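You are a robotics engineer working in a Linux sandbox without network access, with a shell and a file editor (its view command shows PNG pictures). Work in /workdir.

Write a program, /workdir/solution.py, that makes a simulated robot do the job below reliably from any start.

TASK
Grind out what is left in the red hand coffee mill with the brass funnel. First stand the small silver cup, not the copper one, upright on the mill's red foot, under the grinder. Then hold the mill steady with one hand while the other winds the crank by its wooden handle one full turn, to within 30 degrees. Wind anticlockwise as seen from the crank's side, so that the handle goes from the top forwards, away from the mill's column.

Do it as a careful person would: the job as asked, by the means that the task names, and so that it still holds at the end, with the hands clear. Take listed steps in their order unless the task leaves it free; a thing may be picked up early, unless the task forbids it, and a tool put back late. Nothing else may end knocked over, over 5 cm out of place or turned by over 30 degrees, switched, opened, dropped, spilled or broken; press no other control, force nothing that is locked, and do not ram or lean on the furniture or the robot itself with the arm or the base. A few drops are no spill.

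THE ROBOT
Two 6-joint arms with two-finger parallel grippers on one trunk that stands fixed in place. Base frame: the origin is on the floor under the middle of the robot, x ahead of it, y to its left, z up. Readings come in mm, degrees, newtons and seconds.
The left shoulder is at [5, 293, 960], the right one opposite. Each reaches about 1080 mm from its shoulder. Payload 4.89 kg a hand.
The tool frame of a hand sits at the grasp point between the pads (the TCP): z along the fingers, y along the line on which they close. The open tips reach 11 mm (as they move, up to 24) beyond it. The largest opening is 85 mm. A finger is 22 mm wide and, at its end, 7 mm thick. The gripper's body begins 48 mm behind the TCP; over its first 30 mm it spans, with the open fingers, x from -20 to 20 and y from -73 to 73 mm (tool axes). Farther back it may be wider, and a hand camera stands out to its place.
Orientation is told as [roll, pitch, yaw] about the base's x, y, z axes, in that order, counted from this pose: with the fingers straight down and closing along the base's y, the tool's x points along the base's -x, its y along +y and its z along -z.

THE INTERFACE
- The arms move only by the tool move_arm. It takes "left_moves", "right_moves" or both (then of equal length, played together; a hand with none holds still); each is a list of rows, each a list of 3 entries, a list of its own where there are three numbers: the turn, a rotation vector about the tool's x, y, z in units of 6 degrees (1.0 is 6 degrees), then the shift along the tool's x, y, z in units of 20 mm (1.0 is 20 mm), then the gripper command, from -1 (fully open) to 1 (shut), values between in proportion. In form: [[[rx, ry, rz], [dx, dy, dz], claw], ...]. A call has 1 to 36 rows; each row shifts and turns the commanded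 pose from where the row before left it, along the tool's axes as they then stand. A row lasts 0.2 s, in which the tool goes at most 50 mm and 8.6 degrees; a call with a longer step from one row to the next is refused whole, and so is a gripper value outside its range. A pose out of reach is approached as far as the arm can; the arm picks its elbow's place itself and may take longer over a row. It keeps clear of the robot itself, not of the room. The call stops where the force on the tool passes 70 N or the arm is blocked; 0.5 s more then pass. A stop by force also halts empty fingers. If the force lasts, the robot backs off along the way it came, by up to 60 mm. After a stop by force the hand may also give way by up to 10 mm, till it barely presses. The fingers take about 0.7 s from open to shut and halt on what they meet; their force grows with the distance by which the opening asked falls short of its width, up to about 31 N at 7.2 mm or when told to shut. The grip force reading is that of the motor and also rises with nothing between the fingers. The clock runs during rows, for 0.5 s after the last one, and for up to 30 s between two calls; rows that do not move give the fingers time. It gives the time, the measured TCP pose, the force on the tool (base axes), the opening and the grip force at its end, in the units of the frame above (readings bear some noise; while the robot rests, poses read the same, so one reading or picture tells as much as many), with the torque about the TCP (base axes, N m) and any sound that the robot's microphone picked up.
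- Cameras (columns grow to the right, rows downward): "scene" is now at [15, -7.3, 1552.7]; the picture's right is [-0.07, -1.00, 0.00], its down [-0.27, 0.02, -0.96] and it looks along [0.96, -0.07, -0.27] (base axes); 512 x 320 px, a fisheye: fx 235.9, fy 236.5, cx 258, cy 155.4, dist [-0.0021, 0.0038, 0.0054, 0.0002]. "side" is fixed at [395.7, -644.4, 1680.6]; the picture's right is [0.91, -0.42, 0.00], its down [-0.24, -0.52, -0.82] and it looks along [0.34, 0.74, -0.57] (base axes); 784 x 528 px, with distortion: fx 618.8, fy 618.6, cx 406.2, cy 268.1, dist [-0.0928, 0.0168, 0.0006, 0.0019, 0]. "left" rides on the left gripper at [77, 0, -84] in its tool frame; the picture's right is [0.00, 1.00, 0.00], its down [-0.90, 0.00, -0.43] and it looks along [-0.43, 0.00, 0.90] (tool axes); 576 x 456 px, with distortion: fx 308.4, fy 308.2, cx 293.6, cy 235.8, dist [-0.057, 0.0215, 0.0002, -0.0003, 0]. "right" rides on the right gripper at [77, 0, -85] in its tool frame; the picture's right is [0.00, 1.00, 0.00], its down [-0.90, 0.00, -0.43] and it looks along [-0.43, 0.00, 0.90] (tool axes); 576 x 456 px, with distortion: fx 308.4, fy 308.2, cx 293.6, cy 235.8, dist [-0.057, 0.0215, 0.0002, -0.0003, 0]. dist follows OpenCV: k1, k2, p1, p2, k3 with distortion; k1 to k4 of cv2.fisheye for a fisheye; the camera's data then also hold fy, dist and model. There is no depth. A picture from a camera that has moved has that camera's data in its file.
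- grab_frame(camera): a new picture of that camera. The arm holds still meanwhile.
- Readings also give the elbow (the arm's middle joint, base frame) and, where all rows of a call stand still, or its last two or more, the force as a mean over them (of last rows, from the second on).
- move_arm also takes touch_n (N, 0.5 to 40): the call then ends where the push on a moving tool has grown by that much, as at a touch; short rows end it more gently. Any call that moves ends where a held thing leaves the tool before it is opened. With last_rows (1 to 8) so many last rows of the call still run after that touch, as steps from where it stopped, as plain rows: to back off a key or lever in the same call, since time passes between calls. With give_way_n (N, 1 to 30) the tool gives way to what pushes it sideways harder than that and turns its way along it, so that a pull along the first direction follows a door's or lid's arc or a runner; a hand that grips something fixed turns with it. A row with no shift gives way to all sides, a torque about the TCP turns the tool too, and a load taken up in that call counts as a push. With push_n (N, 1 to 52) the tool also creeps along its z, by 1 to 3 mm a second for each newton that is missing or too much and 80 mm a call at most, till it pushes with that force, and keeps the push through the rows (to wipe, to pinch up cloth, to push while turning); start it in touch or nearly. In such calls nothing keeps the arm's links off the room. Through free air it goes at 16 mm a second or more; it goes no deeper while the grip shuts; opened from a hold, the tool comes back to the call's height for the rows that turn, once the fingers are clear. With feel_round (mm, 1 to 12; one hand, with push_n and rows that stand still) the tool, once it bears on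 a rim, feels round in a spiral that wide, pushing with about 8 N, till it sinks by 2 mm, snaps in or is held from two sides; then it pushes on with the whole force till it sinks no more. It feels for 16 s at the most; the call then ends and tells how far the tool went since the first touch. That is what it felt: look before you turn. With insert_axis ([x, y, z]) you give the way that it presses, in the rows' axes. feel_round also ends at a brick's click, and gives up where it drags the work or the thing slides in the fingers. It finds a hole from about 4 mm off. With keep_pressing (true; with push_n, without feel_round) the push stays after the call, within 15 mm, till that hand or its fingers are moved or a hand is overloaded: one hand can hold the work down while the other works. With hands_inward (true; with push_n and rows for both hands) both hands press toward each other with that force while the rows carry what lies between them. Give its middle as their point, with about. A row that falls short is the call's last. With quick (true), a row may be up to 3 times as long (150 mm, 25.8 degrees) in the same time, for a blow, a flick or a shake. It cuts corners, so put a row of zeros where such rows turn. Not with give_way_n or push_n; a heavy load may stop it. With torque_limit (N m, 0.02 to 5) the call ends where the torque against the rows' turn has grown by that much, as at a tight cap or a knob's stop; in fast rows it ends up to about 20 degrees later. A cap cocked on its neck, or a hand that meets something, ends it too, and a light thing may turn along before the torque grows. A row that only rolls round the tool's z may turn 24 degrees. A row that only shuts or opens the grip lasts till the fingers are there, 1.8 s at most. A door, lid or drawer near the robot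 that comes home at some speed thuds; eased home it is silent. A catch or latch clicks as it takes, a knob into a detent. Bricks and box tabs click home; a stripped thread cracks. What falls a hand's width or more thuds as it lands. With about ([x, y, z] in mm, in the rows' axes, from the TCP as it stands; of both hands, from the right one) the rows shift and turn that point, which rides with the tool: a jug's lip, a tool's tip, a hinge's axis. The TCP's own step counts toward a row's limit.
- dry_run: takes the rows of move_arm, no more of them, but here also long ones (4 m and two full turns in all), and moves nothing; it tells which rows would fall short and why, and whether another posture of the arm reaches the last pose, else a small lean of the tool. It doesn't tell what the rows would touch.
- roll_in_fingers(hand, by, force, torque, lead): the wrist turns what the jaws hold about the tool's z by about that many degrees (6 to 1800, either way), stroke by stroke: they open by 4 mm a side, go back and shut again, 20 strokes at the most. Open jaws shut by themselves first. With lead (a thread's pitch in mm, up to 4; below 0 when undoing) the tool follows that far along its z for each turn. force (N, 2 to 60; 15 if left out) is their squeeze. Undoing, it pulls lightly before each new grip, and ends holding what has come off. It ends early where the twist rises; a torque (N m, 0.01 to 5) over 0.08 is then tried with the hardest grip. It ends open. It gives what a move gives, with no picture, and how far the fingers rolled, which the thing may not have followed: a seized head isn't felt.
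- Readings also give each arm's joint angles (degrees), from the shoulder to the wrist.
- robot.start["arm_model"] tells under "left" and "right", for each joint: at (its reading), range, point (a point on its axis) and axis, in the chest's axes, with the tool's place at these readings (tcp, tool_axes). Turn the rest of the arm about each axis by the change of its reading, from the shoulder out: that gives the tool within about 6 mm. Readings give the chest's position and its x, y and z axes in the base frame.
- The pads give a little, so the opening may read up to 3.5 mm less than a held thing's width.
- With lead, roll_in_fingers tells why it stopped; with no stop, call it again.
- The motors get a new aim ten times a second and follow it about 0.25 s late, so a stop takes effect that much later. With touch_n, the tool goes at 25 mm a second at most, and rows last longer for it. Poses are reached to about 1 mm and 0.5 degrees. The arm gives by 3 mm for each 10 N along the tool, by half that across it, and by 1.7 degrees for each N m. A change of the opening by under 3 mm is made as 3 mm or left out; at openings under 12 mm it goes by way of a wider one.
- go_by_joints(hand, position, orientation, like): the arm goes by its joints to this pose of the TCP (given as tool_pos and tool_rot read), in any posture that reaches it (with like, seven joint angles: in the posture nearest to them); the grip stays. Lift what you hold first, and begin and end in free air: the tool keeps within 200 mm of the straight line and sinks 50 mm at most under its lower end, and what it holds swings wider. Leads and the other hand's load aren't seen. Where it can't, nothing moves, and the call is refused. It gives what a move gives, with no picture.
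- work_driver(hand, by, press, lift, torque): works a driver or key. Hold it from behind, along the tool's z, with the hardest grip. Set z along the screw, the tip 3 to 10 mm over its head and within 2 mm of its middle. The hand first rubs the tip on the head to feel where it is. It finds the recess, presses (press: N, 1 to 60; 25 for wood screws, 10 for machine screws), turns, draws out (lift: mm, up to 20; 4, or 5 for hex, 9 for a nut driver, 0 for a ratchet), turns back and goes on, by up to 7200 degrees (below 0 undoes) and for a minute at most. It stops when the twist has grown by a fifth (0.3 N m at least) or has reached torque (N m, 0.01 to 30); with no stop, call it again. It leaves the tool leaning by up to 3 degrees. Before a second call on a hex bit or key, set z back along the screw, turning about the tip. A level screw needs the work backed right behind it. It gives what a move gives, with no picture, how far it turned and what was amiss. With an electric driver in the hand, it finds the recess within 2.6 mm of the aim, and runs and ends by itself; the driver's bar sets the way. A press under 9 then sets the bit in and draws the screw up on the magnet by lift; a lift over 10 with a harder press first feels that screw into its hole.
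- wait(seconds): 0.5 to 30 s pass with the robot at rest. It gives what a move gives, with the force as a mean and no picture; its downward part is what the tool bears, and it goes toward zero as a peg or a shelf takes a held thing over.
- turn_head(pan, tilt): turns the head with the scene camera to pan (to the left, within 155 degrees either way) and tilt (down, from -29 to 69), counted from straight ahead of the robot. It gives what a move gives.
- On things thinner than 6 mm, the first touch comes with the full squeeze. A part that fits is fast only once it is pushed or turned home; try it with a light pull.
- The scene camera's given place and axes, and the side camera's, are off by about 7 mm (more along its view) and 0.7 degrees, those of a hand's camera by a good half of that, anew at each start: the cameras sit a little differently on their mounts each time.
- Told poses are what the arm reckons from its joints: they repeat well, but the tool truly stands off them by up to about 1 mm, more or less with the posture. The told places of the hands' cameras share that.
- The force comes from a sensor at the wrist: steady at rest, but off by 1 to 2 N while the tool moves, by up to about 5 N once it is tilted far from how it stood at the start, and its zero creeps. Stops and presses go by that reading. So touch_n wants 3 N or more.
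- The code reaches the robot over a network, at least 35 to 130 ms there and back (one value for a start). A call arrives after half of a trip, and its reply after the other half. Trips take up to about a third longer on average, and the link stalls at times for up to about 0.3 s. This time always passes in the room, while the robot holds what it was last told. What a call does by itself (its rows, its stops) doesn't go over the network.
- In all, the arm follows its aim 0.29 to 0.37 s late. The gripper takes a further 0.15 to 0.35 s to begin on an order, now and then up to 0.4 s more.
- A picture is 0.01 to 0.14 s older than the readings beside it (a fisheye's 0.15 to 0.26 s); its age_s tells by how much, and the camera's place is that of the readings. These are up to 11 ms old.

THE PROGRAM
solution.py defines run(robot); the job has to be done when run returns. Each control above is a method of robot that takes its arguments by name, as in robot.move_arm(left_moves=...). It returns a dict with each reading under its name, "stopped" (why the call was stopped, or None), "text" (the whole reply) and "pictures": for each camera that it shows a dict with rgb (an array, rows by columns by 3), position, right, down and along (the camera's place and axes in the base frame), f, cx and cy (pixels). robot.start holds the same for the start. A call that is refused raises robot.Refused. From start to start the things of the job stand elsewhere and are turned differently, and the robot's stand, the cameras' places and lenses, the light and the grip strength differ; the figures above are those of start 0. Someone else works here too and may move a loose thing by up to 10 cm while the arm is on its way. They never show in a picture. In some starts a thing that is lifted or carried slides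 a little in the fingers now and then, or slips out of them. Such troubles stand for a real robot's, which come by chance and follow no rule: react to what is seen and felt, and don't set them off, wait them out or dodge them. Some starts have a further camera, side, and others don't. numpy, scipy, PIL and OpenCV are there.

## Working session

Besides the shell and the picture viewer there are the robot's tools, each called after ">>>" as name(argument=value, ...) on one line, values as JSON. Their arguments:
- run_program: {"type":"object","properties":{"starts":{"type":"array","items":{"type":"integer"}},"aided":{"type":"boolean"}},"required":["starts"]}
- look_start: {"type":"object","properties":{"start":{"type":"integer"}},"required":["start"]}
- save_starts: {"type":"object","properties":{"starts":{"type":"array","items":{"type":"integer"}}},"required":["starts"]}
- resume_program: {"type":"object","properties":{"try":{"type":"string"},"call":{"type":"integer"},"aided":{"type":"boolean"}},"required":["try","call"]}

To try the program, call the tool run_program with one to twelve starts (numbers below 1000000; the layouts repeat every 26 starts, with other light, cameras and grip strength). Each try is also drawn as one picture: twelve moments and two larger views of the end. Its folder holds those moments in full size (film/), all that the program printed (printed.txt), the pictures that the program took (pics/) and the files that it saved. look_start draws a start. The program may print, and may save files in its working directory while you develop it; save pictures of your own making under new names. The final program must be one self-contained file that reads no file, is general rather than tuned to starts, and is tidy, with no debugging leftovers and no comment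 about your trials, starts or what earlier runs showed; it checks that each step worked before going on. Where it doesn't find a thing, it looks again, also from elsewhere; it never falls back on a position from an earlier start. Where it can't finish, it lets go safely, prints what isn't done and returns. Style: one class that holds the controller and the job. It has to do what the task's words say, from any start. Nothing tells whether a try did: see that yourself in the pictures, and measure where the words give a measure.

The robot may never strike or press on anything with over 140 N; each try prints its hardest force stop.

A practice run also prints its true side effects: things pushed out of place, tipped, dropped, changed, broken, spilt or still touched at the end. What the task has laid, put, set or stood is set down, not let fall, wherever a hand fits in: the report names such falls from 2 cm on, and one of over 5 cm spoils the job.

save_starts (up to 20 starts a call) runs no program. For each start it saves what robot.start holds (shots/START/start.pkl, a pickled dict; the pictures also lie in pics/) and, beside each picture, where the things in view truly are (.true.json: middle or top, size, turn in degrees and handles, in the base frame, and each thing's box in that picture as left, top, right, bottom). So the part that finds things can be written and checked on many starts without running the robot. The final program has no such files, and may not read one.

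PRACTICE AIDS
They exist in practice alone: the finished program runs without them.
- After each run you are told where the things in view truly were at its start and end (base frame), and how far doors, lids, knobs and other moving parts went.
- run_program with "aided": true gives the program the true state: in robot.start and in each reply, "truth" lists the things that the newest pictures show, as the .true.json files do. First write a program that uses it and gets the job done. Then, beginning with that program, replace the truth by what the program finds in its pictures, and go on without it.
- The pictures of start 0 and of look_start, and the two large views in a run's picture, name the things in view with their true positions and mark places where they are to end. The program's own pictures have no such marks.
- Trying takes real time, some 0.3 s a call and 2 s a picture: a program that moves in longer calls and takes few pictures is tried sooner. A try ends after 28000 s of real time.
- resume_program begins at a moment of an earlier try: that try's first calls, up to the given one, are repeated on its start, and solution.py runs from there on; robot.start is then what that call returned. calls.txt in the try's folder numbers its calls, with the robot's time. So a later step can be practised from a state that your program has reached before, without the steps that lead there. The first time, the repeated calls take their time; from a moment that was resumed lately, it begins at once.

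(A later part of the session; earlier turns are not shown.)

```bash
cd /workdir; ls -la . src dev v runs | head -120; cat src/0_head.py
```

```text
.:
total 56
drwxr-xr-x  9 agent agent 4096 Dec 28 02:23 .
drwxr-xr-x 22 root  root  4096 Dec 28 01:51 ..
drwxr-xr-x  2 agent agent 4096 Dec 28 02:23 dev
-rw-r--r--  1 agent agent  635 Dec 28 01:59 mont.py
drwxr-xr-x  2 agent agent 4096 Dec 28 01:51 pics
drwxr-xr-x  8 agent agent 4096 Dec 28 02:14 runs
drwxr-xr-x 28 agent agent 4096 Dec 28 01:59 shots
-rw-r--r--  1 agent agent 8370 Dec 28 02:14 solution.py
drwxr-xr-x  2 agent agent 4096 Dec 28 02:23 src
drwxr-xr-x  3 agent agent 4096 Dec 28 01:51 start0
-rw-r--r--  1 agent agent  770 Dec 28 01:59 tab.py
drwxr-xr-x  2 agent agent 4096 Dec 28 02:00 v

dev:
total 48
drwxr-xr-x 2 agent agent 4096 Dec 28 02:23 .
drwxr-xr-x 9 agent agent 4096 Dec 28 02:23 ..
-rw-r--r-- 1 agent agent  825 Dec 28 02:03 e1.py
-rw-r--r-- 1 agent agent  994 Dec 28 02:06 e2.py
-rw-r--r-- 1 agent agent 1128 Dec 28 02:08 e3.py
-rw-r--r-- 1 agent agent 2376 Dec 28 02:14 e4.py
-rw-r--r-- 1 agent agent 2908 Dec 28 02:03 kin.py
-rw-r--r-- 1 agent agent  807 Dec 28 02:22 t_col.py
-rw-r--r-- 1 agent agent  396 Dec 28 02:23 t_k2.py
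-rw-r--r-- 1 agent agent  670 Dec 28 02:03 t_kin.py
-rw-r--r-- 1 agent agent 2167 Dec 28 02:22 vis.py
-rw-r--r-- 1 agent agent 3086 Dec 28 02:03 xlib.py

runs:
total 32
drwxr-xr-x 8 agent agent 4096 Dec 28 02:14 .
drwxr-xr-x 9 agent agent 4096 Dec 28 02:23 ..
drwxr-xr-x 3 agent agent 4096 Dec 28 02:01 003_start9
drwxr-xr-x 4 agent agent 4096 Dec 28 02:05 004_start0
drwxr-xr-x 4 agent agent 4096 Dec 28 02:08 005_start0
drwxr-xr-x 4 agent agent 4096 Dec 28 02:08 005_start12
drwxr-xr-x 4 agent agent 4096 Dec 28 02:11 006_start12
drwxr-xr-x 4 agent agent 4096 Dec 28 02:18 007_start17

src:
total 24
drwxr-xr-x 2 agent agent  4096 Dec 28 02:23 .
drwxr-xr-x 9 agent agent  4096 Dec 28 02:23 ..
-rw-r--r-- 1 agent agent 13479 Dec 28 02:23 0_head.py

v:
total 6088
drwxr-xr-x 2 agent agent    4096 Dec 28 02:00 .
drwxr-xr-x 9 agent agent    4096 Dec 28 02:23 ..
-rw-r--r-- 1 agent agent 1754649 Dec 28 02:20 a.png
-rw-r--r-- 1 agent agent 4466490 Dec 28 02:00 b.png
"""Stand the silver cup under the coffee mill, steady the mill and wind its crank once round.

Lengths are in mm and angles in degrees (joint angles in radians).  The mill's own frame stands
on the worktop under the spout, with x along the crank's axle and y toward the column.
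"""
import itertools

import cv2
import numpy as np
from scipy import ndimage, optimize, sparse
from scipy.sparse import csgraph
from scipy.spatial.transform import Rotation

HANDS = ("left", "right")
OTHER = {"left": "right", "right": "left"}
UP = np.array([0.0, 0.0, 1.0])

# The left arm; the right one is its mirror image.
MIRROR = np.array([1.0, -1.0, 1.0])
ARM_BASE = np.array([60.0, 420.0, 960.0])
UPPER_ARM, FOREARM, WRIST_ASIDE, WRIST, TOOL = 425.0, 392.0, 134.0, 100.0, 242.0
JOINT_LOW = np.radians([-120, -85, 14, -58, 18, -168])
JOINT_HIGH = np.radians([120, 100, 156, 262, 162, 168])
TOOL_DOWN = np.diag([-1.0, 1.0, -1.0])
OPEN = 85.0
LENS_PLACE, LENS_TILT = np.array([77.0, 0.0, -84.5]), 25.5

# The kitchen: a worktop of standard height with wall cupboards over its rear half.
WORKTOP, WORKTOP_DEPTH = 915.0, 635.0
CUPBOARD_ABOVE, CUPBOARD_BEHIND = 440.0, 250.0

# The mill and the cup, with heights counted from the worktop.
FOOT_TOP, AXLE, THROW, HANDLE_GRIP = 14.0, 157.0, 75.0, 130.0
COLUMN_Y, FUNNEL_TOP, FUNNEL_RADIUS = 80.0, 275.0, 59.0
CUP_RADIUS, CUP_BASE_RADIUS, CUP_HEIGHT = 38.3, 34.5, 60.0


def turn(axis, degrees):
    """Rotation matrices about the axis 'x', 'y' or 'z'."""
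    angle = np.radians(np.asarray(degrees, float))
    vectors = angle.reshape(-1, 1) * np.eye(3)["xyz".index(axis)]
    return Rotation.from_rotvec(vectors).as_matrix().reshape(angle.shape + (3, 3))


def pointing(azimuth, pitch, roll=0.0):
    """Tool axes with the fingers along an azimuth and pitched down; unrolled, the camera is underneath."""
    return turn("z", azimuth) @ turn("y", np.subtract(pitch, 90.0)) @ TOOL_DOWN @ turn("z", roll)


def heading(azimuth):
    """Level unit vectors."""
    angle = np.radians(azimuth)
    return np.stack([np.cos(angle), np.sin(angle), 0 * angle], -1)


def bearing(vector):
    return np.degrees(np.arctan2(vector[..., 1], vector[..., 0]))


def wrap(degrees):
    return (degrees + 180.0) % 360.0 - 180.0


def length(vectors):
    return np.sqrt((vectors * vectors).sum(-1))


def forward(hand, joints):
    """Link directions and points of an arm, and its tool pose, for any array of joint angles."""
    q1, q2, q3, q4, q5, q6 = (joints[..., i, None] for i in range(6))
    out = np.concatenate([np.cos(q1), -np.sin(q1), 0 * q1], -1)
    axle = np.concatenate([np.sin(q1), np.cos(q1), 0 * q1], -1)
    upper = np.sin(q2) * out + np.cos(q2) * UP
    fore = np.sin(q2 + q3) * out + np.cos(q2 + q3) * UP
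    dip = q2 + q3 - q4
    link = np.cos(dip) * out - np.sin(dip) * UP
    below = -np.sin(dip) * out - np.cos(dip) * UP
    tool_z = np.sin(q5) * below - np.cos(q5) * axle
    tool_x = -np.cos(q6) * link - np.sin(q6) * (np.sin(q5) * axle + np.cos(q5) * below)
    elbow = ARM_BASE + UPPER_ARM * upper
    wrist = elbow + FOREARM * fore
    centre = wrist - WRIST_ASIDE * axle + WRIST * link
    arm = dict(base=ARM_BASE + 0 * out, axle=axle, upper=upper, fore=fore, link=link, elbow=elbow, wrist=wrist,
               centre=centre, place=centre + TOOL * tool_z, x=tool_x, z=tool_z)
    if hand == "right":
        arm = {name: value * MIRROR for name, value in arm.items()}
    arm["axes"] = np.stack([arm["x"], np.cross(arm["z"], arm["x"]), arm["z"]], -1)
    return arm


def inverse(hand, place, axes):
    """Joint angles for any array of tool poses; the elbow is straight where a pose is out of reach."""
    mirror = MIRROR if hand == "right" else 1.0
    place, tool_x, tool_z = np.broadcast_arrays(place * mirror, axes[..., 0] * mirror, axes[..., 2] * mirror)
    centre = place - TOOL * tool_z - ARM_BASE
    radius = np.maximum(length(centre[..., :2]), WRIST_ASIDE)
    q1 = -np.arctan2(centre[..., 1], centre[..., 0]) - np.arcsin(WRIST_ASIDE / radius)
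    out = np.stack([np.cos(q1), -np.sin(q1), 0 * q1], -1)
    axle = np.stack([np.sin(q1), np.cos(q1), 0 * q1], -1)
    q5 = np.arccos(np.clip(-(tool_z * axle).sum(-1), -1, 1))
    dip = np.arctan2(-(tool_z * out).sum(-1), -tool_z[..., 2])
    link = np.cos(dip)[..., None] * out - np.sin(dip)[..., None] * UP
    q6 = np.arctan2(-(tool_x * np.cross(link, tool_z)).sum(-1), -(tool_x * link).sum(-1))
    wrist = centre - WRIST * link
    ahead, above = (wrist * out).sum(-1), wrist[..., 2]
    bend = (ahead ** 2 + above ** 2 - UPPER_ARM ** 2 - FOREARM ** 2) / (2 * UPPER_ARM * FOREARM)
    q3 = np.arccos(np.clip(bend, -1, 1))
    q2 = np.arctan2(ahead, above) - np.arctan2(FOREARM * np.sin(q3), UPPER_ARM + FOREARM * np.cos(q3))
    q4 = (q2 + q3 - dip + 1.35) % (2 * np.pi) - 1.35
    return np.stack([q1, q2, q3, q4, q5, q6], -1)


def tip_advance(width):
    """How much farther the fingertips reach at this opening than when fully open."""
    return np.sqrt(57.2 ** 2 - (width / 2 - 4.9) ** 2) - 43.1


def gripper_balls(width):
    """Balls (x, y, z, radius) that cover the gripper in its tool frame; the first twelve are the pads."""
    half, ahead, shut = width / 2, tip_advance(width), 1 - width / OPEN
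    balls = [(x, side * (half + 6), z + ahead, 7) for side in (1, -1) for x in (-5, 5) for z in (5, -7, -19)]
    for side in (1, -1):
        knuckle = np.array([0, side * (half + 20), ahead - 43, 14])
        driver = np.array([0, side * (58 - 10 * shut), 23 * shut - 84, 14])
        balls += [(0, side * (half + 10), ahead - 35, 13), knuckle, (knuckle + driver) / 2, driver]
        balls += [(x, side * (half - 2 + 8 * shut), ahead - 49, 11) for x in (-9, 9)]
        balls += [(0, side * 15, -69, 21), (0, side * 22, -90, 22)]
        balls += [(-42, side * 7, z, 17) for z in (-94, -110)]
    balls += [(80, 0, -99, 19), (52, 0, -113, 10)]
    balls += [(0, 0, -z, 42) for z in (120, 148, 176, 204, 232, 260)]
    return np.array(balls, float)


def arm_balls(hand, joints, width):
    """Centres and radii of balls that cover a whole arm: the gripper's 40 first, then back to the base."""
    arm, gripper = forward(hand, joints), gripper_balls(width)
    axle = arm["axle"]
    links = [(arm["centre"] - s * arm["link"], 44) for s in (40, 78, 114)]
    links += [(arm["wrist"] - s * axle, 44) for s in (95, 55, 20, -12)]
    links += [(arm["elbow"] - 7 * axle + s * arm["fore"], 44) for s in np.linspace(350, 60, 7)]
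    links += [(arm["elbow"] - s * axle, 62) for s in (20, 85, 150)]
    links += [(arm["base"] - 138 * axle + s * arm["upper"], 56) for s in np.linspace(365, 65, 6)]
    links += [(arm["base"] - s * axle, 65) for s in (150, 75, 0)] + [(arm["base"] - 90 * UP, 70)]
    on_tool = arm["place"][..., None, :] + gripper[:, :3] @ np.swapaxes(arm["axes"], -1, -2)
    centres = np.concatenate([on_tool, np.stack([centre for centre, _ in links], -2)], -2)
    return centres.astype(np.float32), np.array([*gripper[:, 3], *(r for _, r in links)], np.float32)


def ball_gap(centres, radii, others, other_radii):
    """The smallest gap between two sets of balls."""
    squares = ((centres ** 2).sum(-1)[..., :, None] + (others ** 2).sum(-1)[..., None, :]
               - 2 * centres @ np.swapaxes(others, -1, -2))
    return (np.sqrt(np.maximum(squares, 0)) - radii[:, None] - other_radii).min((-1, -2))


def outside(*excesses):
    """Signed distance from a solid, given how far a point exceeds each of its bounds."""
    beyond = np.sqrt(sum(np.maximum(excess, 0) ** 2 for excess in excesses))
    return beyond + np.minimum(np.maximum.reduce(excesses), 0)


def from_segment(u, v, start, end):
    """Distance of the points (u, v) from a segment in their plane."""
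    du, dv = end[0] - start[0], end[1] - start[1]
    share = np.clip(((u - start[0]) * du + (v - start[1]) * dv) / (du * du + dv * dv), 0, 1)
    return np.hypot(u - start[0] - share * du, v - start[1] - share * dv)


def mill_distance(points, crank):
    """Distance from the mill of points in its frame; crank is an angle, or None for its whole sweep."""
    x, y, z = points[..., 0], points[..., 1], points[..., 2]
    round_spout, round_axle = np.hypot(x, y), np.hypot(y, z - AXLE)
    parts = [outside(outside(abs(x) - 50, abs(y - 7.5) - 67.5) - 25, z - FOOT_TOP),
             outside(outside(abs(x) - 22, abs(y - COLUMN_Y) - 10) - 8, z - 189),
             outside(abs(x) - 22, abs(y - 50) - 20, abs(z - 169) - 16),
             outside(round_axle - 40, abs(x) - 35),
             outside(round_axle - 7, abs(x - 60) - 26),
             outside(round_spout - 16, abs(z - 155) - 49),
             from_segment(round_spout, z, (18, 194), (56, 235)) - 3,
             from_segment(round_spout, z, (56, 235), (FUNNEL_RADIUS - 1, FUNNEL_TOP - 3)) - 3]
    if crank is None:
        parts.append(outside(round_axle - THROW - 12, abs(x - 115) - 41))
    else:
        tip = (-THROW * np.sin(np.radians(crank)), AXLE + THROW * np.cos(np.radians(crank)))
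        parts.append(outside(from_segment(y, z, (0, AXLE), tip) - 7, abs(x - 80) - 6))
        parts.append(outside(np.hypot(y - tip[0], z - tip[1]) - 12, abs(x - 120) - 36))
    return np.minimum.reduce(parts)


def ring(radius, count=20):
    angle = np.linspace(0, 2 * np.pi, count, endpoint=False)
    return radius * np.stack([np.cos(angle), np.sin(angle)], -1)


def upright(outlines):
    """Corner points of a convex solid from level outlines, given as (points, height)."""
    return np.vstack([np.column_stack([points, np.full(len(points), height)]) for points, height in outlines])


def rounded_box(half_x, y_from, y_to, z_from, z_to, corner):
    arc = ring(corner, 16)
    middle, half = np.array([0, (y_from + y_to) / 2]), np.array([half_x, (y_to - y_from) / 2]) - corner
    outline = np.vstack([middle + half * sign + arc[(arc * sign >= -1e-9).all(1)]
                         for sign in np.array([(1, 1), (1, -1), (-1, 1), (-1, -1)])])
    return upright([(outline, z_from), (outline, z_to)])


def along_axle(radius, x_from, x_to, z=AXLE):
    return upright([(ring(radius), x_from), (ring(radius), x_to)])[:, [2, 0, 1]] + [0, 0, z]


# Convex pieces of the things as the cameras see them.
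RED_BODY = [rounded_box(75, -85, 100, 0, FOOT_TOP, 25), rounded_box(30, 62, 98, FOOT_TOP, 187, 9),
            rounded_box(20, 30, 70, 155, 183, 2), along_axle(39, -35, 35), upright([(ring(15), 107), (ring(15), 130)])]
FUNNEL = upright([(ring(22), 195), (ring(57, 32), 235), (ring(60, 32), FUNNEL_TOP)])
SHAFT = along_axle(5, 35, 75)
CRANK_ARM = rounded_box(5, -6, 6, AXLE - 3, AXLE + THROW + 3, 3) + [80, 0, 0]
HANDLE = along_axle(11.5, 86, 154, AXLE + THROW)
CUP = upright([(ring(CUP_BASE_RADIUS, 32), 0), (ring(CUP_RADIUS, 32), CUP_HEIGHT)])


def project(view, points):
    """Pixels of points in a picture; points that the camera cannot see land far outside it."""
    offset = points - view["position"]
    x, y, z = offset @ view["right"], offset @ view["down"], offset @ view["along"]
    k = view["dist"]
    if view["model"] == "fisheye":
        radius = np.hypot(x, y) + 1e-9
        angle = np.arctan2(radius, z)
        square = angle ** 2
        scale = angle * (1 + square * (k[0] + square * (k[1] + square * (k[2] + square * k[3])))) / radius
        u, v = x * scale, y * scale
    else:
        z = np.maximum(z, 1e-2 * np.hypot(x, y) + 1e-6)
        x, y = x / z, y / z
        square = np.minimum(x * x + y * y, 2.5)
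        scale = 1 + square * (k[0] + square * (k[1] + square * k[4]))
        u = x * scale + 2 * k[2] * x * y + k[3] * (square + 2 * x * x)
        v = y * scale + 2 * k[3] * x * y + k[2] * (square + 2 * y * y)
    return np.stack([view["cx"] + view["f"] * u, view["cy"] + view["fy"] * v], -1)


def sample(image, pixels, fill=0.0):
    """Values of an image at any array of pixels."""
    flat = np.clip(pixels.reshape(-1, 2), -9999, 9999).astype(np.float32)
    padded = np.vstack([flat, np.zeros((-len(flat) % 1024, 2), np.float32)]).reshape(-1, 1024, 2)
    values = cv2.remap(image, padded, None, cv2.INTER_LINEAR, borderValue=(fill,) * 4)
    return values.reshape((-1,) + image.shape[2:])[:len(flat)].reshape(pixels.shape[:-1] + image.shape[2:])


def blur(image, sigma):
    return cv2.GaussianBlur(np.asarray(image, np.float32), (0, 0), sigma)


def ramp(values, low, high):
    return np.clip((values - low) / (high - low), 0, 1)


def grow(mask, radius):
    disc = cv2.getStructuringElement(cv2.MORPH_ELLIPSE, (2 * radius + 1,) * 2)
    return cv2.dilate(mask.astype(np.uint8), disc) > 0


def silhouette(view, solids, box=None, fine=1):
    """How much of each pixel (of a box: left, top, right, bottom) the convex solids cover."""
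    left, top, right, bottom = box or (0, 0, *view["rgb"].shape[1::-1])
    image = np.zeros(((bottom - top) * fine, (right - left) * fine), np.uint8)
    for solid in solids:
        pixels = (np.clip(project(view, solid), -3000, 3000) - (left, top) + 0.5) * fine - 0.5
        cv2.fillConvexPoly(image, cv2.convexHull(np.round(pixels * 16).astype(np.int32)), 255, shift=4)
    return cv2.resize(image, (right - left, bottom - top), interpolation=cv2.INTER_AREA).astype(np.float32) / 255


def placed(points, pose):
    """Points of the mill's frame in the base frame, for a pose (x, y, yaw)."""
    return points @ turn("z", pose[2]).T + [pose[0], pose[1], WORKTOP]


def cranked(points, angle):
    """Points of the crank when it is wound by an angle."""
    return (points - AXLE * UP) @ turn("x", angle).T + AXLE * UP
```

```bash
cd /workdir; cat dev/vis.py dev/xlib.py; cat tab.py mont.py; python tab.py
```

```text
import json, sys, glob
import numpy as np, cv2
from PIL import Image, ImageDraw
sys.path.insert(0,'/workdir')
from mont import mont
def load(f):
    c=json.load(open(f.replace('.png','.json')))
    for k in('position','right','down','along','dist'): c[k]=np.array(c[k],float)
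    c['rgb']=np.array(Image.open(f).convert('RGB')); return c
def project(c,P):
    P=np.asarray(P,float)-c['position']
    x,y,z=P@c['right'],P@c['down'],P@c['along']; d=c['dist']
    if c['model']=='fisheye':
        r=np.hypot(x,y)+1e-9; t=np.arctan2(r,z); t2=t*t
        s=t*(1+t2*(d[0]+t2*(d[1]+t2*(d[2]+t2*d[3]))))/r
        return np.stack([c['cx']+c['f']*x*s,c['cy']+c['fy']*y*s],-1)
    z=np.maximum(z,1e-3);x=x/z;y=y/z;r2=np.minimum(x*x+y*y,4)
    k=1+r2*(d[0]+r2*(d[1]+r2*d[4]))
    return np.stack([c['cx']+c['f']*(x*k+2*d[2]*x*y+d[3]*(r2+2*x*x)),c['cy']+c['fy']*(y*k+d[2]*(r2+2*y*y)+2*d[3]*x*y)],-1)
def ortho(c,o,a,b,ra,rb,res=0.5,grid=20,gamma=1.0):
    A=np.arange(ra[0],ra[1],res);B=np.arange(rb[1],rb[0],-res)
    P=np.array(o,float)+A[None,:,None]*np.array(a,float)+B[:,None,None]*np.array(b,float)
    uv=project(c,P).astype(np.float32)
    im=cv2.remap(c['rgb'],uv[...,0],uv[...,1],cv2.INTER_CUBIC)
    im=Image.fromarray((255*(im/255.)**gamma).astype(np.uint8))
    if grid:
        d=ImageDraw.Draw(im,'RGBA')
        for v in range(int(np.ceil(ra[0]/grid))*grid,int(ra[1]),grid):
            d.line([((v-ra[0])/res,0),((v-ra[0])/res,im.height)],fill=(0,255,255,70)); d.text(((v-ra[0])/res+1,0),str(v),fill=(0,0,255))
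        for v in range(int(np.ceil(rb[0]/grid))*grid,int(rb[1]),grid):
            d.line([(0,(rb[1]-v)/res),(im.width,(rb[1]-v)/res)],fill=(0,255,255,70)); d.text((0,(rb[1]-v)/res),str(v),fill=(0,0,255))
    return im
def truth(s):
    T={}
    for f in sorted(glob.glob(f'/workdir/shots/{s%26}/pics/*.true.json')):
        for t in json.load(open(f))['things']: T[t['name']]=t
    m=np.array(T['coffee mill foot']['top'][:2]); h=np.array(T['coffee mill crank']['handles'][0][:2])
    y0=T['coffee mill']['yaw']; y1=np.degrees(np.arctan2(*(h-m)[::-1]))
    return np.array([*m,y0+0.4*((y1-y0+180)%360-180)]),np.array(T['grounds cup']['centre'][:2])
def unit(v):
    v = np.asarray(v, float); return v / np.linalg.norm(v)
def tool_R(az, pitch, roll=0.0):
    """fingers point along azimuth az, pitch below level; roll 0 has the camera underneath"""
    az, pitch, roll = np.radians([az, pitch, roll])
    tz = np.array([np.cos(az) * np.cos(pitch), np.sin(az) * np.cos(pitch), -np.sin(pitch)])
    ty = np.array([-np.sin(az), np.cos(az), 0])
    R = np.stack([np.cross(ty, tz), ty, tz], -1)
    return R @ Rot.from_rotvec([0, 0, roll]).as_matrix()
CAM_P = np.array([77., 0, -84.5]); CAM_TILT = 25.5
def look_pose(cam, target, roll=0.0):
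    d = unit(np.subtract(target, cam))
    Rc = tool_R(np.degrees(np.arctan2(d[1], d[0])), np.degrees(np.arcsin(-d[2])), roll)
    R = Rc @ Rot.from_rotvec([0, np.radians(CAM_TILT), 0]).as_matrix()
    return np.asarray(cam, float) - R @ CAM_P, R
class X:
    def __init__(s, robot):
        s.rb = robot; s.r = robot.start; s.g = {'left': -1.0, 'right': -1.0}
    def pose(s, h):
        return np.array(s.r[h + '_tool_pos']), rpy_to_R(s.r[h + '_tool_rot'])
    def rows(s, h, poses, step=40, ang=7):
        p0, R0 = s.pose(h); out = []
        for p, R in poses:
            p = np.asarray(p, float)
            rv = Rot.from_matrix(R0.T @ R).as_rotvec()
            n = max(1, int(np.ceil(max(np.linalg.norm(p - p0) / step, np.degrees(np.linalg.norm(rv)) / ang))))
            for i in range(n):
                Ri = R0 @ Rot.from_rotvec(rv * i / n).as_matrix()
                out.append([list(map(float, np.degrees(rv) / n / 6)), list(map(float, Ri.T @ (p - p0) / n / 20)), s.g[h]])
            p0, R0 = p, R
        return out
    def go(s, h, p, R=None, step=40, ang=7, **kw):
        if R is None: R = s.pose(h)[1]
        return s.path(h, [(p, R)], step, ang, **kw)
    def path(s, h, poses, step=40, ang=7, **kw):
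        rows = s.rows(h, poses, step, ang)
        while rows:
            s.r = s.rb.move_arm(**{h + '_moves': rows[:36]}, **kw); rows = rows[36:]
            if s.r['stopped']: break
        s.rep(h, *poses[-1]); return s.r
    def rep(s, h, p, R):
        p1, R1 = s.pose(h)
        print('t%.1f' % s.r['time'], h, 'p', p1, 'err', (p1 - p).round(1), 'ang', np.degrees(Rot.from_matrix(R1 @ R.T).as_rotvec()).round(1), 'F', s.r[h + '_contact_force'], 'T', s.r[h + '_torque'], 'w', s.r[h + '_width'], s.r[h + '_grasp_force'], 'q', s.r[h + '_joint angles'], s.r['stopped'], list(s.r.get('pictures', {})))
    def grip(s, h, g, n=1):
        s.g[h] = g
        s.r = s.rb.move_arm(**{h + '_moves': [[[0, 0, 0], [0, 0, 0], g]] * n}); s.rep(h, *s.pose(h))
    def joints(s, h, p, R, flip=1):
        q, ok = ik(h, p, R, flip); q = np.degrees(q)
        print('joints', q.round(0), ok)
        try:
            s.r = s.rb.go_by_joints(hand=h, position=list(map(float, p)), orientation=list(map(float, R_to_rpy(R))), like=[float(v) for v in (q[0], q[1], 0, q[2], q[3], q[4], q[5])])
        except s.rb.Refused as e:
            print('refused', e); return False
        s.rep(h, p, R); return True
    def pic(s, c):
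        r = s.rb.grab_frame(camera=c); return r['pictures'][c]
import json,pickle,glob,sys
for s in map(int,sys.argv[1:]) if len(sys.argv)>1 else range(26):
    T={}
    for f in sorted(glob.glob(f'shots/{s}/pics/*.true.json')):
        for t in json.load(open(f))['things']: T[t['name']]=t
    st=pickle.load(open(f'shots/{s}/start.pkl','rb'))
    c=T.get('grounds cup');m=T.get('coffee mill');k=T.get('coffee mill crank');f=T.get('coffee mill foot')
    print(s,'cup',c and (c['centre'],c['size'],c['yaw']),'mill',m['centre'],m['size'],m['yaw'],'foot',f['top'],'crank',k['pivot'],k['handles'],k['now'],k['axis'], [n for n in T if n not in('grounds cup','coffee mill','coffee mill crank','coffee mill foot')])
    print('    ',st['left_tool_pos'],st['right_tool_pos'],st['chest position'],st['head pan, tilt'],list(st['pictures']))
import sys
from PIL import Image, ImageDraw
def mont(files,cols,out,scale=1.0,labels=None):
    ims=[Image.open(f).convert('RGB') if isinstance(f,str) else (Image.fromarray(f) if not isinstance(f,Image.Image) else f) for f in files]
    w=int(max(i.width for i in ims)*scale);h=int(max(i.height for i in ims)*scale)
    rows=(len(ims)+cols-1)//cols
    M=Image.new('RGB',(w*cols,h*rows))
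    for n,i in enumerate(ims):
        i=i.resize((int(i.width*scale),int(i.height*scale)),Image.LANCZOS)
        if labels: ImageDraw.Draw(i).text((3,3),str(labels[n]),fill=(255,255,0))
        M.paste(i,((n%cols)*w,(n//cols)*h))
    M.save(out)
0 cup ([642.0, 358.0, 945.0], [80.0, 76.0, 60.0], 96.0) mill [735.0, -98.0, 1053.0] [150.0, 185.0, 275.0] -91.0 foot [728.0, -98.0, 929.0] crank [727.0, -158.0, 1072.0] [[726.0, -218.0, 1147.0]] -0.0 [-0.02, -1.0, 0.0] []
     [360.5, 143.3, 1377.9] [361.0, -143.9, 1378.0] [-0.0, -0.1, 960.0] [-4.1, 15.6] ['scene', 'right', 'left', 'side']
1 cup ([882.0, 42.0, 945.0], [80.0, 76.0, 60.0], 52.0) mill [724.0, -33.0, 1053.0] [150.0, 185.0, 275.0] -176.0 foot [723.0, -25.0, 929.0] crank [663.0, -30.0, 1072.0] [[603.0, -34.0, 1147.0]] -0.0 [-1.0, -0.07, 0.0] []
     [363.2, 136.6, 1400.3] [363.9, -134.1, 1378.3] [-0.0, 0.0, 960.1] [-25.8, 44.2] ['scene', 'right', 'left', 'side']
2 cup ([852.0, 253.0, 945.0], [80.0, 76.0, 60.0], -171.0) mill [830.0, -3.0, 1053.0] [150.0, 185.0, 275.0] 167.0 foot [832.0, 5.0, 929.0] crank [774.0, 18.0, 1072.0] [[715.0, 32.0, 1147.0]] -0.0 [-0.97, 0.23, 0.0] []
     [330.9, 202.6, 1378.3] [367.8, -123.8, 1377.8] [-0.1, -0.0, 959.9] [-0.7, 47.3] ['scene', 'right', 'left', 'side']
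3 cup ([800.0, 300.0, 945.0], [80.0, 76.0, 60.0], 118.0) mill [850.0, -14.0, 1053.0] [150.0, 185.0, 275.0] -168.0 foot [848.0, -6.0, 929.0] crank [789.0, -18.0, 1072.0] [[730.0, -30.0, 1147.0]] -0.0 [-0.98, -0.2, 0.0] []
     [351.5, 164.4, 1377.8] [369.2, -119.4, 1377.9] [0.1, -0.1, 960.1] [-14.6, 53.2] ['scene', 'right', 'left', 'side']
4 cup ([717.0, -540.0, 945.0], [80.0, 76.0, 60.0], -28.0) mill [762.0, -767.0, 1053.0] [150.0, 185.0, 275.0] 126.0 foot [768.0, -762.0, 929.0] crank [733.0, -714.0, 1072.0] [[698.0, -665.0, 1147.0]] -0.0 [-0.58, 0.81, 0.0] []
     [380.3, -75.9, 1377.8] [286.2, -379.6, 1378.2] [-0.2, 0.1, 960.0] [-49.3, 15.7] ['scene', 'right', 'left', 'side']
5 cup ([779.0, -612.0, 945.0], [80.0, 76.0, 60.0], 77.0) mill [525.0, -891.0, 1053.0] [150.0, 185.0, 275.0] 71.0 foot [532.0, -893.0, 929.0] crank [552.0, -836.0, 1072.0] [[571.0, -779.0, 1147.0]] -0.0 [0.32, 0.95, 0.0] []
     [387.4, -18.1, 1378.0] [236.9, -306.7, 1377.9] [-0.0, -0.0, 960.0] [-61.5, 6.3] ['scene', 'right', 'left', 'side']
6 cup ([658.0, 72.0, 945.0], [80.0, 76.0, 60.0], -84.0) mill [832.0, -37.0, 1053.0] [150.0, 185.0, 275.0] 173.0 foot [833.0, -29.0, 929.0] crank [773.0, -23.0, 1072.0] [[714.0, -16.0, 1147.0]] -0.0 [-0.99, 0.11, 0.0] []
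     [369.7, 118.0, 1377.8] [356.8, -151.2, 1378.6] [-0.1, 0.0, 959.8] [-14.9, 50.1] ['scene', 'right', 'left', 'side']
7 cup ([709.0, 168.0, 945.0], [80.0, 76.0, 60.0], 113.0) mill [808.0, -158.0, 1053.0] [150.0, 185.0, 275.0] 164.0 foot [810.0, -151.0, 929.0] crank [752.0, -135.0, 1072.0] [[694.0, -119.0, 1147.0]] -0.0 [-0.96, 0.27, 0.0] []
     [358.9, 147.6, 1377.6] [320.7, -217.7, 1377.9] [-0.1, 0.0, 960.0] [-23.5, 31.9] ['scene', 'right', 'left', 'side']
8 cup ([757.0, 306.0, 945.0], [80.0, 76.0, 60.0], -89.0) mill [753.0, -101.0, 1053.0] [150.0, 185.0, 275.0] -141.0 foot [748.0, -95.0, 929.0] crank [702.0, -133.0, 1072.0] [[655.0, -171.0, 1147.0]] -0.0 [-0.77, -0.63, 0.0] []
     [370.3, 116.4, 1378.1] [358.7, -148.0, 1398.1] [0.0, -0.1, 959.9] [-8.7, 20.4] ['scene', 'right', 'left', 'side']
9 cup ([772.0, -608.0, 945.0], [80.0, 76.0, 60.0], 1.0) mill [781.0, -882.0, 1053.0] [150.0, 185.0, 275.0] 137.0 foot [786.0, -877.0, 929.0] crank [742.0, -836.0, 1072.0] [[698.0, -795.0, 1147.0]] -0.0 [-0.73, 0.68, 0.0] []
     [386.1, -34.7, 1377.9] [259.3, -397.3, 1423.6] [0.0, 0.1, 960.1] [-61.5, 35.6] ['scene', 'right', 'left', 'side']
10 cup ([1009.0, -25.0, 945.0], [80.0, 76.0, 60.0], 157.0) mill [799.0, -276.0, 1053.0] [150.0, 185.0, 275.0] 171.0 foot [800.0, -269.0, 929.0] crank [741.0, -259.0, 1072.0] [[682.0, -250.0, 1147.0]] -0.0 [-0.99, 0.16, 0.0] []
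     [382.8, 64.5, 1378.0] [323.3, -214.3, 1377.6] [0.1, 0.0, 960.0] [-13.8, 42.0] ['scene', 'right', 'left', 'side']
11 cup ([843.0, 51.0, 945.0], [80.0, 76.0, 60.0], -8.0) mill [720.0, -274.0, 1053.0] [150.0, 185.0, 275.0] -176.0 foot [720.0, -266.0, 929.0] crank [660.0, -271.0, 1072.0] [[600.0, -275.0, 1147.0]] -0.0 [-1.0, -0.07, 0.0] []
     [387.7, 15.3, 1377.8] [347.0, -322.9, 1409.4] [0.2, 0.0, 960.3] [0.9, 49.8] ['scene', 'right', 'left', 'side']
12 cup ([698.0, 244.0, 945.0], [80.0, 76.0, 60.0], 152.0) mill [763.0, -103.0, 1053.0] [150.0, 185.0, 275.0] 180.0 foot [763.0, -95.0, 929.0] crank [703.0, -95.0, 1072.0] [[643.0, -94.0, 1147.0]] -0.0 [-1.0, 0.01, 0.0] []
     [360.8, 143.2, 1377.9] [361.9, -138.5, 1377.9] [0.1, 0.2, 959.8] [11.2, 21.2] ['scene', 'right', 'left', 'side']
13 cup ([799.0, 233.0, 945.0], [80.0, 76.0, 60.0], -46.0) mill [836.0, -72.0, 1053.0] [150.0, 185.0, 275.0] -123.0 foot [830.0, -68.0, 929.0] crank [797.0, -119.0, 1072.0] [[765.0, -169.0, 1147.0]] -0.0 [-0.54, -0.84, 0.0] []
     [358.6, 148.4, 1422.6] [360.6, -143.5, 1378.2] [0.1, 0.0, 959.9] [-4.2, 9.1] ['scene', 'right', 'left', 'side']
14 cup ([926.0, 95.0, 945.0], [80.0, 76.0, 60.0], 81.0) mill [843.0, -63.0, 1053.0] [150.0, 185.0, 275.0] -102.0 foot [836.0, -61.0, 929.0] crank [823.0, -120.0, 1072.0] [[811.0, -178.0, 1147.0]] -0.0 [-0.21, -0.98, 0.0] []
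     [368.7, 120.8, 1416.1] [332.3, -199.1, 1377.7] [0.1, 0.1, 960.0] [0.8, 33.3] ['scene', 'right', 'left', 'side']
15 cup ([762.0, 603.0, 945.0], [80.0, 76.0, 60.0], 31.0) mill [777.0, 345.0, 1053.0] [150.0, 185.0, 275.0] -118.0 foot [770.0, 349.0, 929.0] crank [742.0, 296.0, 1072.0] [[714.0, 243.0, 1147.0]] -0.0 [-0.47, -0.88, 0.0] []
     [290.4, 375.1, 1404.2] [388.1, -10.1, 1377.2] [-0.0, -0.1, 959.9] [8.2, 29.0] ['scene', 'right', 'left', 'side']
16 cup ([816.0, 245.0, 945.0], [80.0, 76.0, 60.0], -135.0) mill [892.0, -144.0, 1053.0] [150.0, 185.0, 275.0] -129.0 foot [886.0, -139.0, 929.0] crank [848.0, -185.0, 1072.0] [[810.0, -232.0, 1147.0]] -0.0 [-0.63, -0.77, 0.0] []
     [372.9, 108.3, 1377.2] [340.8, -186.1, 1378.4] [-0.1, 0.1, 960.1] [-9.1, 19.5] ['scene', 'right', 'left', 'side']
17 cup ([780.0, 295.0, 945.0], [80.0, 76.0, 60.0], 2.0) mill [797.0, 1.0, 1053.0] [150.0, 185.0, 275.0] -177.0 foot [797.0, 9.0, 929.0] crank [737.0, 6.0, 1072.0] [[677.0, 3.0, 1147.0]] -0.0 [-1.0, -0.05, 0.0] []
     [354.2, 158.1, 1378.5] [371.8, -114.1, 1377.2] [0.3, -0.0, 960.0] [17.5, 21.6] ['scene', 'right', 'left', 'side']
18 cup ([904.0, 47.0, 945.0], [80.0, 76.0, 60.0], -25.0) mill [851.0, -153.0, 1053.0] [150.0, 185.0, 275.0] -146.0 foot [847.0, -146.0, 929.0] crank [797.0, -180.0, 1072.0] [[748.0, -214.0, 1147.0]] -0.0 [-0.83, -0.56, 0.0] []
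     [384.1, 54.4, 1408.0] [331.5, -201.6, 1377.6] [0.2, 0.0, 960.0] [5.9, 33.9] ['scene', 'right', 'left', 'side']
19 cup ([795.0, -50.0, 945.0], [80.0, 76.0, 60.0], 170.0) mill [954.0, -59.0, 1053.0] [150.0, 185.0, 275.0] 179.0 foot [954.0, -51.0, 929.0] crank [894.0, -51.0, 1072.0] [[834.0, -50.0, 1147.0]] -0.0 [-1.0, 0.01, 0.0] []
     [370.3, 116.5, 1377.8] [347.5, -173.0, 1377.9] [-0.2, 0.0, 959.9] [2.4, 16.0] ['scene', 'right', 'left', 'side']
20 cup ([715.0, 279.0, 945.0], [80.0, 76.0, 60.0], -53.0) mill [887.0, -17.0, 1053.0] [150.0, 185.0, 275.0] -119.0 foot [880.0, -13.0, 929.0] crank [851.0, -66.0, 1072.0] [[822.0, -119.0, 1147.0]] -0.0 [-0.48, -0.88, 0.0] []
     [352.9, 163.2, 1378.1] [357.4, -151.5, 1403.6] [-0.1, 0.0, 959.9] [4.1, 34.8] ['scene', 'right', 'left', 'side']
21 cup ([871.0, 248.0, 945.0], [80.0, 76.0, 60.0], -21.0) mill [805.0, -138.0, 1053.0] [150.0, 185.0, 275.0] -144.0 foot [801.0, -132.0, 929.0] crank [752.0, -167.0, 1072.0] [[704.0, -202.0, 1147.0]] -0.0 [-0.81, -0.58, 0.0] []
     [359.9, 145.4, 1378.1] [327.4, -208.9, 1378.1] [-0.1, -0.0, 960.0] [-5.1, 15.7] ['scene', 'right', 'left', 'side']
22 cup ([673.0, 337.0, 945.0], [80.0, 76.0, 60.0], -130.0) mill [753.0, -130.0, 1053.0] [150.0, 185.0, 275.0] -171.0 foot [752.0, -122.0, 929.0] crank [693.0, -132.0, 1072.0] [[633.0, -141.0, 1147.0]] -0.0 [-0.99, -0.15, 0.0] []
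     [359.9, 144.6, 1377.9] [354.9, -155.9, 1400.0] [-0.1, -0.1, 960.1] [10.5, 44.4] ['scene', 'right', 'left', 'side']
23 cup ([707.0, 364.0, 945.0], [80.0, 76.0, 60.0], -159.0) mill [787.0, -17.0, 1053.0] [150.0, 185.0, 275.0] 136.0 foot [792.0, -12.0, 929.0] crank [749.0, 30.0, 1072.0] [[706.0, 72.0, 1147.0]] -0.0 [-0.71, 0.7, 0.0] []
     [344.3, 178.6, 1377.8] [371.3, -112.8, 1378.1] [0.0, -0.1, 960.1] [18.9, 21.3] ['scene', 'right', 'left', 'side']
24 cup ([750.0, 98.0, 945.0], [80.0, 76.0, 60.0], 101.0) mill [907.0, -97.0, 1053.0] [150.0, 185.0, 275.0] -140.0 foot [902.0, -91.0, 929.0] crank [856.0, -130.0, 1072.0] [[810.0, -169.0, 1147.0]] -0.0 [-0.76, -0.65, 0.0] []
     [373.5, 105.2, 1377.8] [341.2, -185.3, 1377.6] [-0.0, -0.1, 959.9] [9.1, 24.4] ['scene', 'right', 'left', 'side']
25 cup ([752.0, 178.0, 945.0], [80.0, 76.0, 60.0], -72.0) mill [775.0, -212.0, 1053.0] [150.0, 185.0, 275.0] 118.0 foot [782.0, -208.0, 929.0] crank [754.0, -155.0, 1072.0] [[725.0, -102.0, 1147.0]] -0.0 [-0.47, 0.88, 0.0] []
     [373.3, 106.0, 1377.7] [353.0, -161.6, 1377.9] [0.0, -0.1, 960.0] [5.3, 11.6] ['scene', 'right', 'left', 'side']
```

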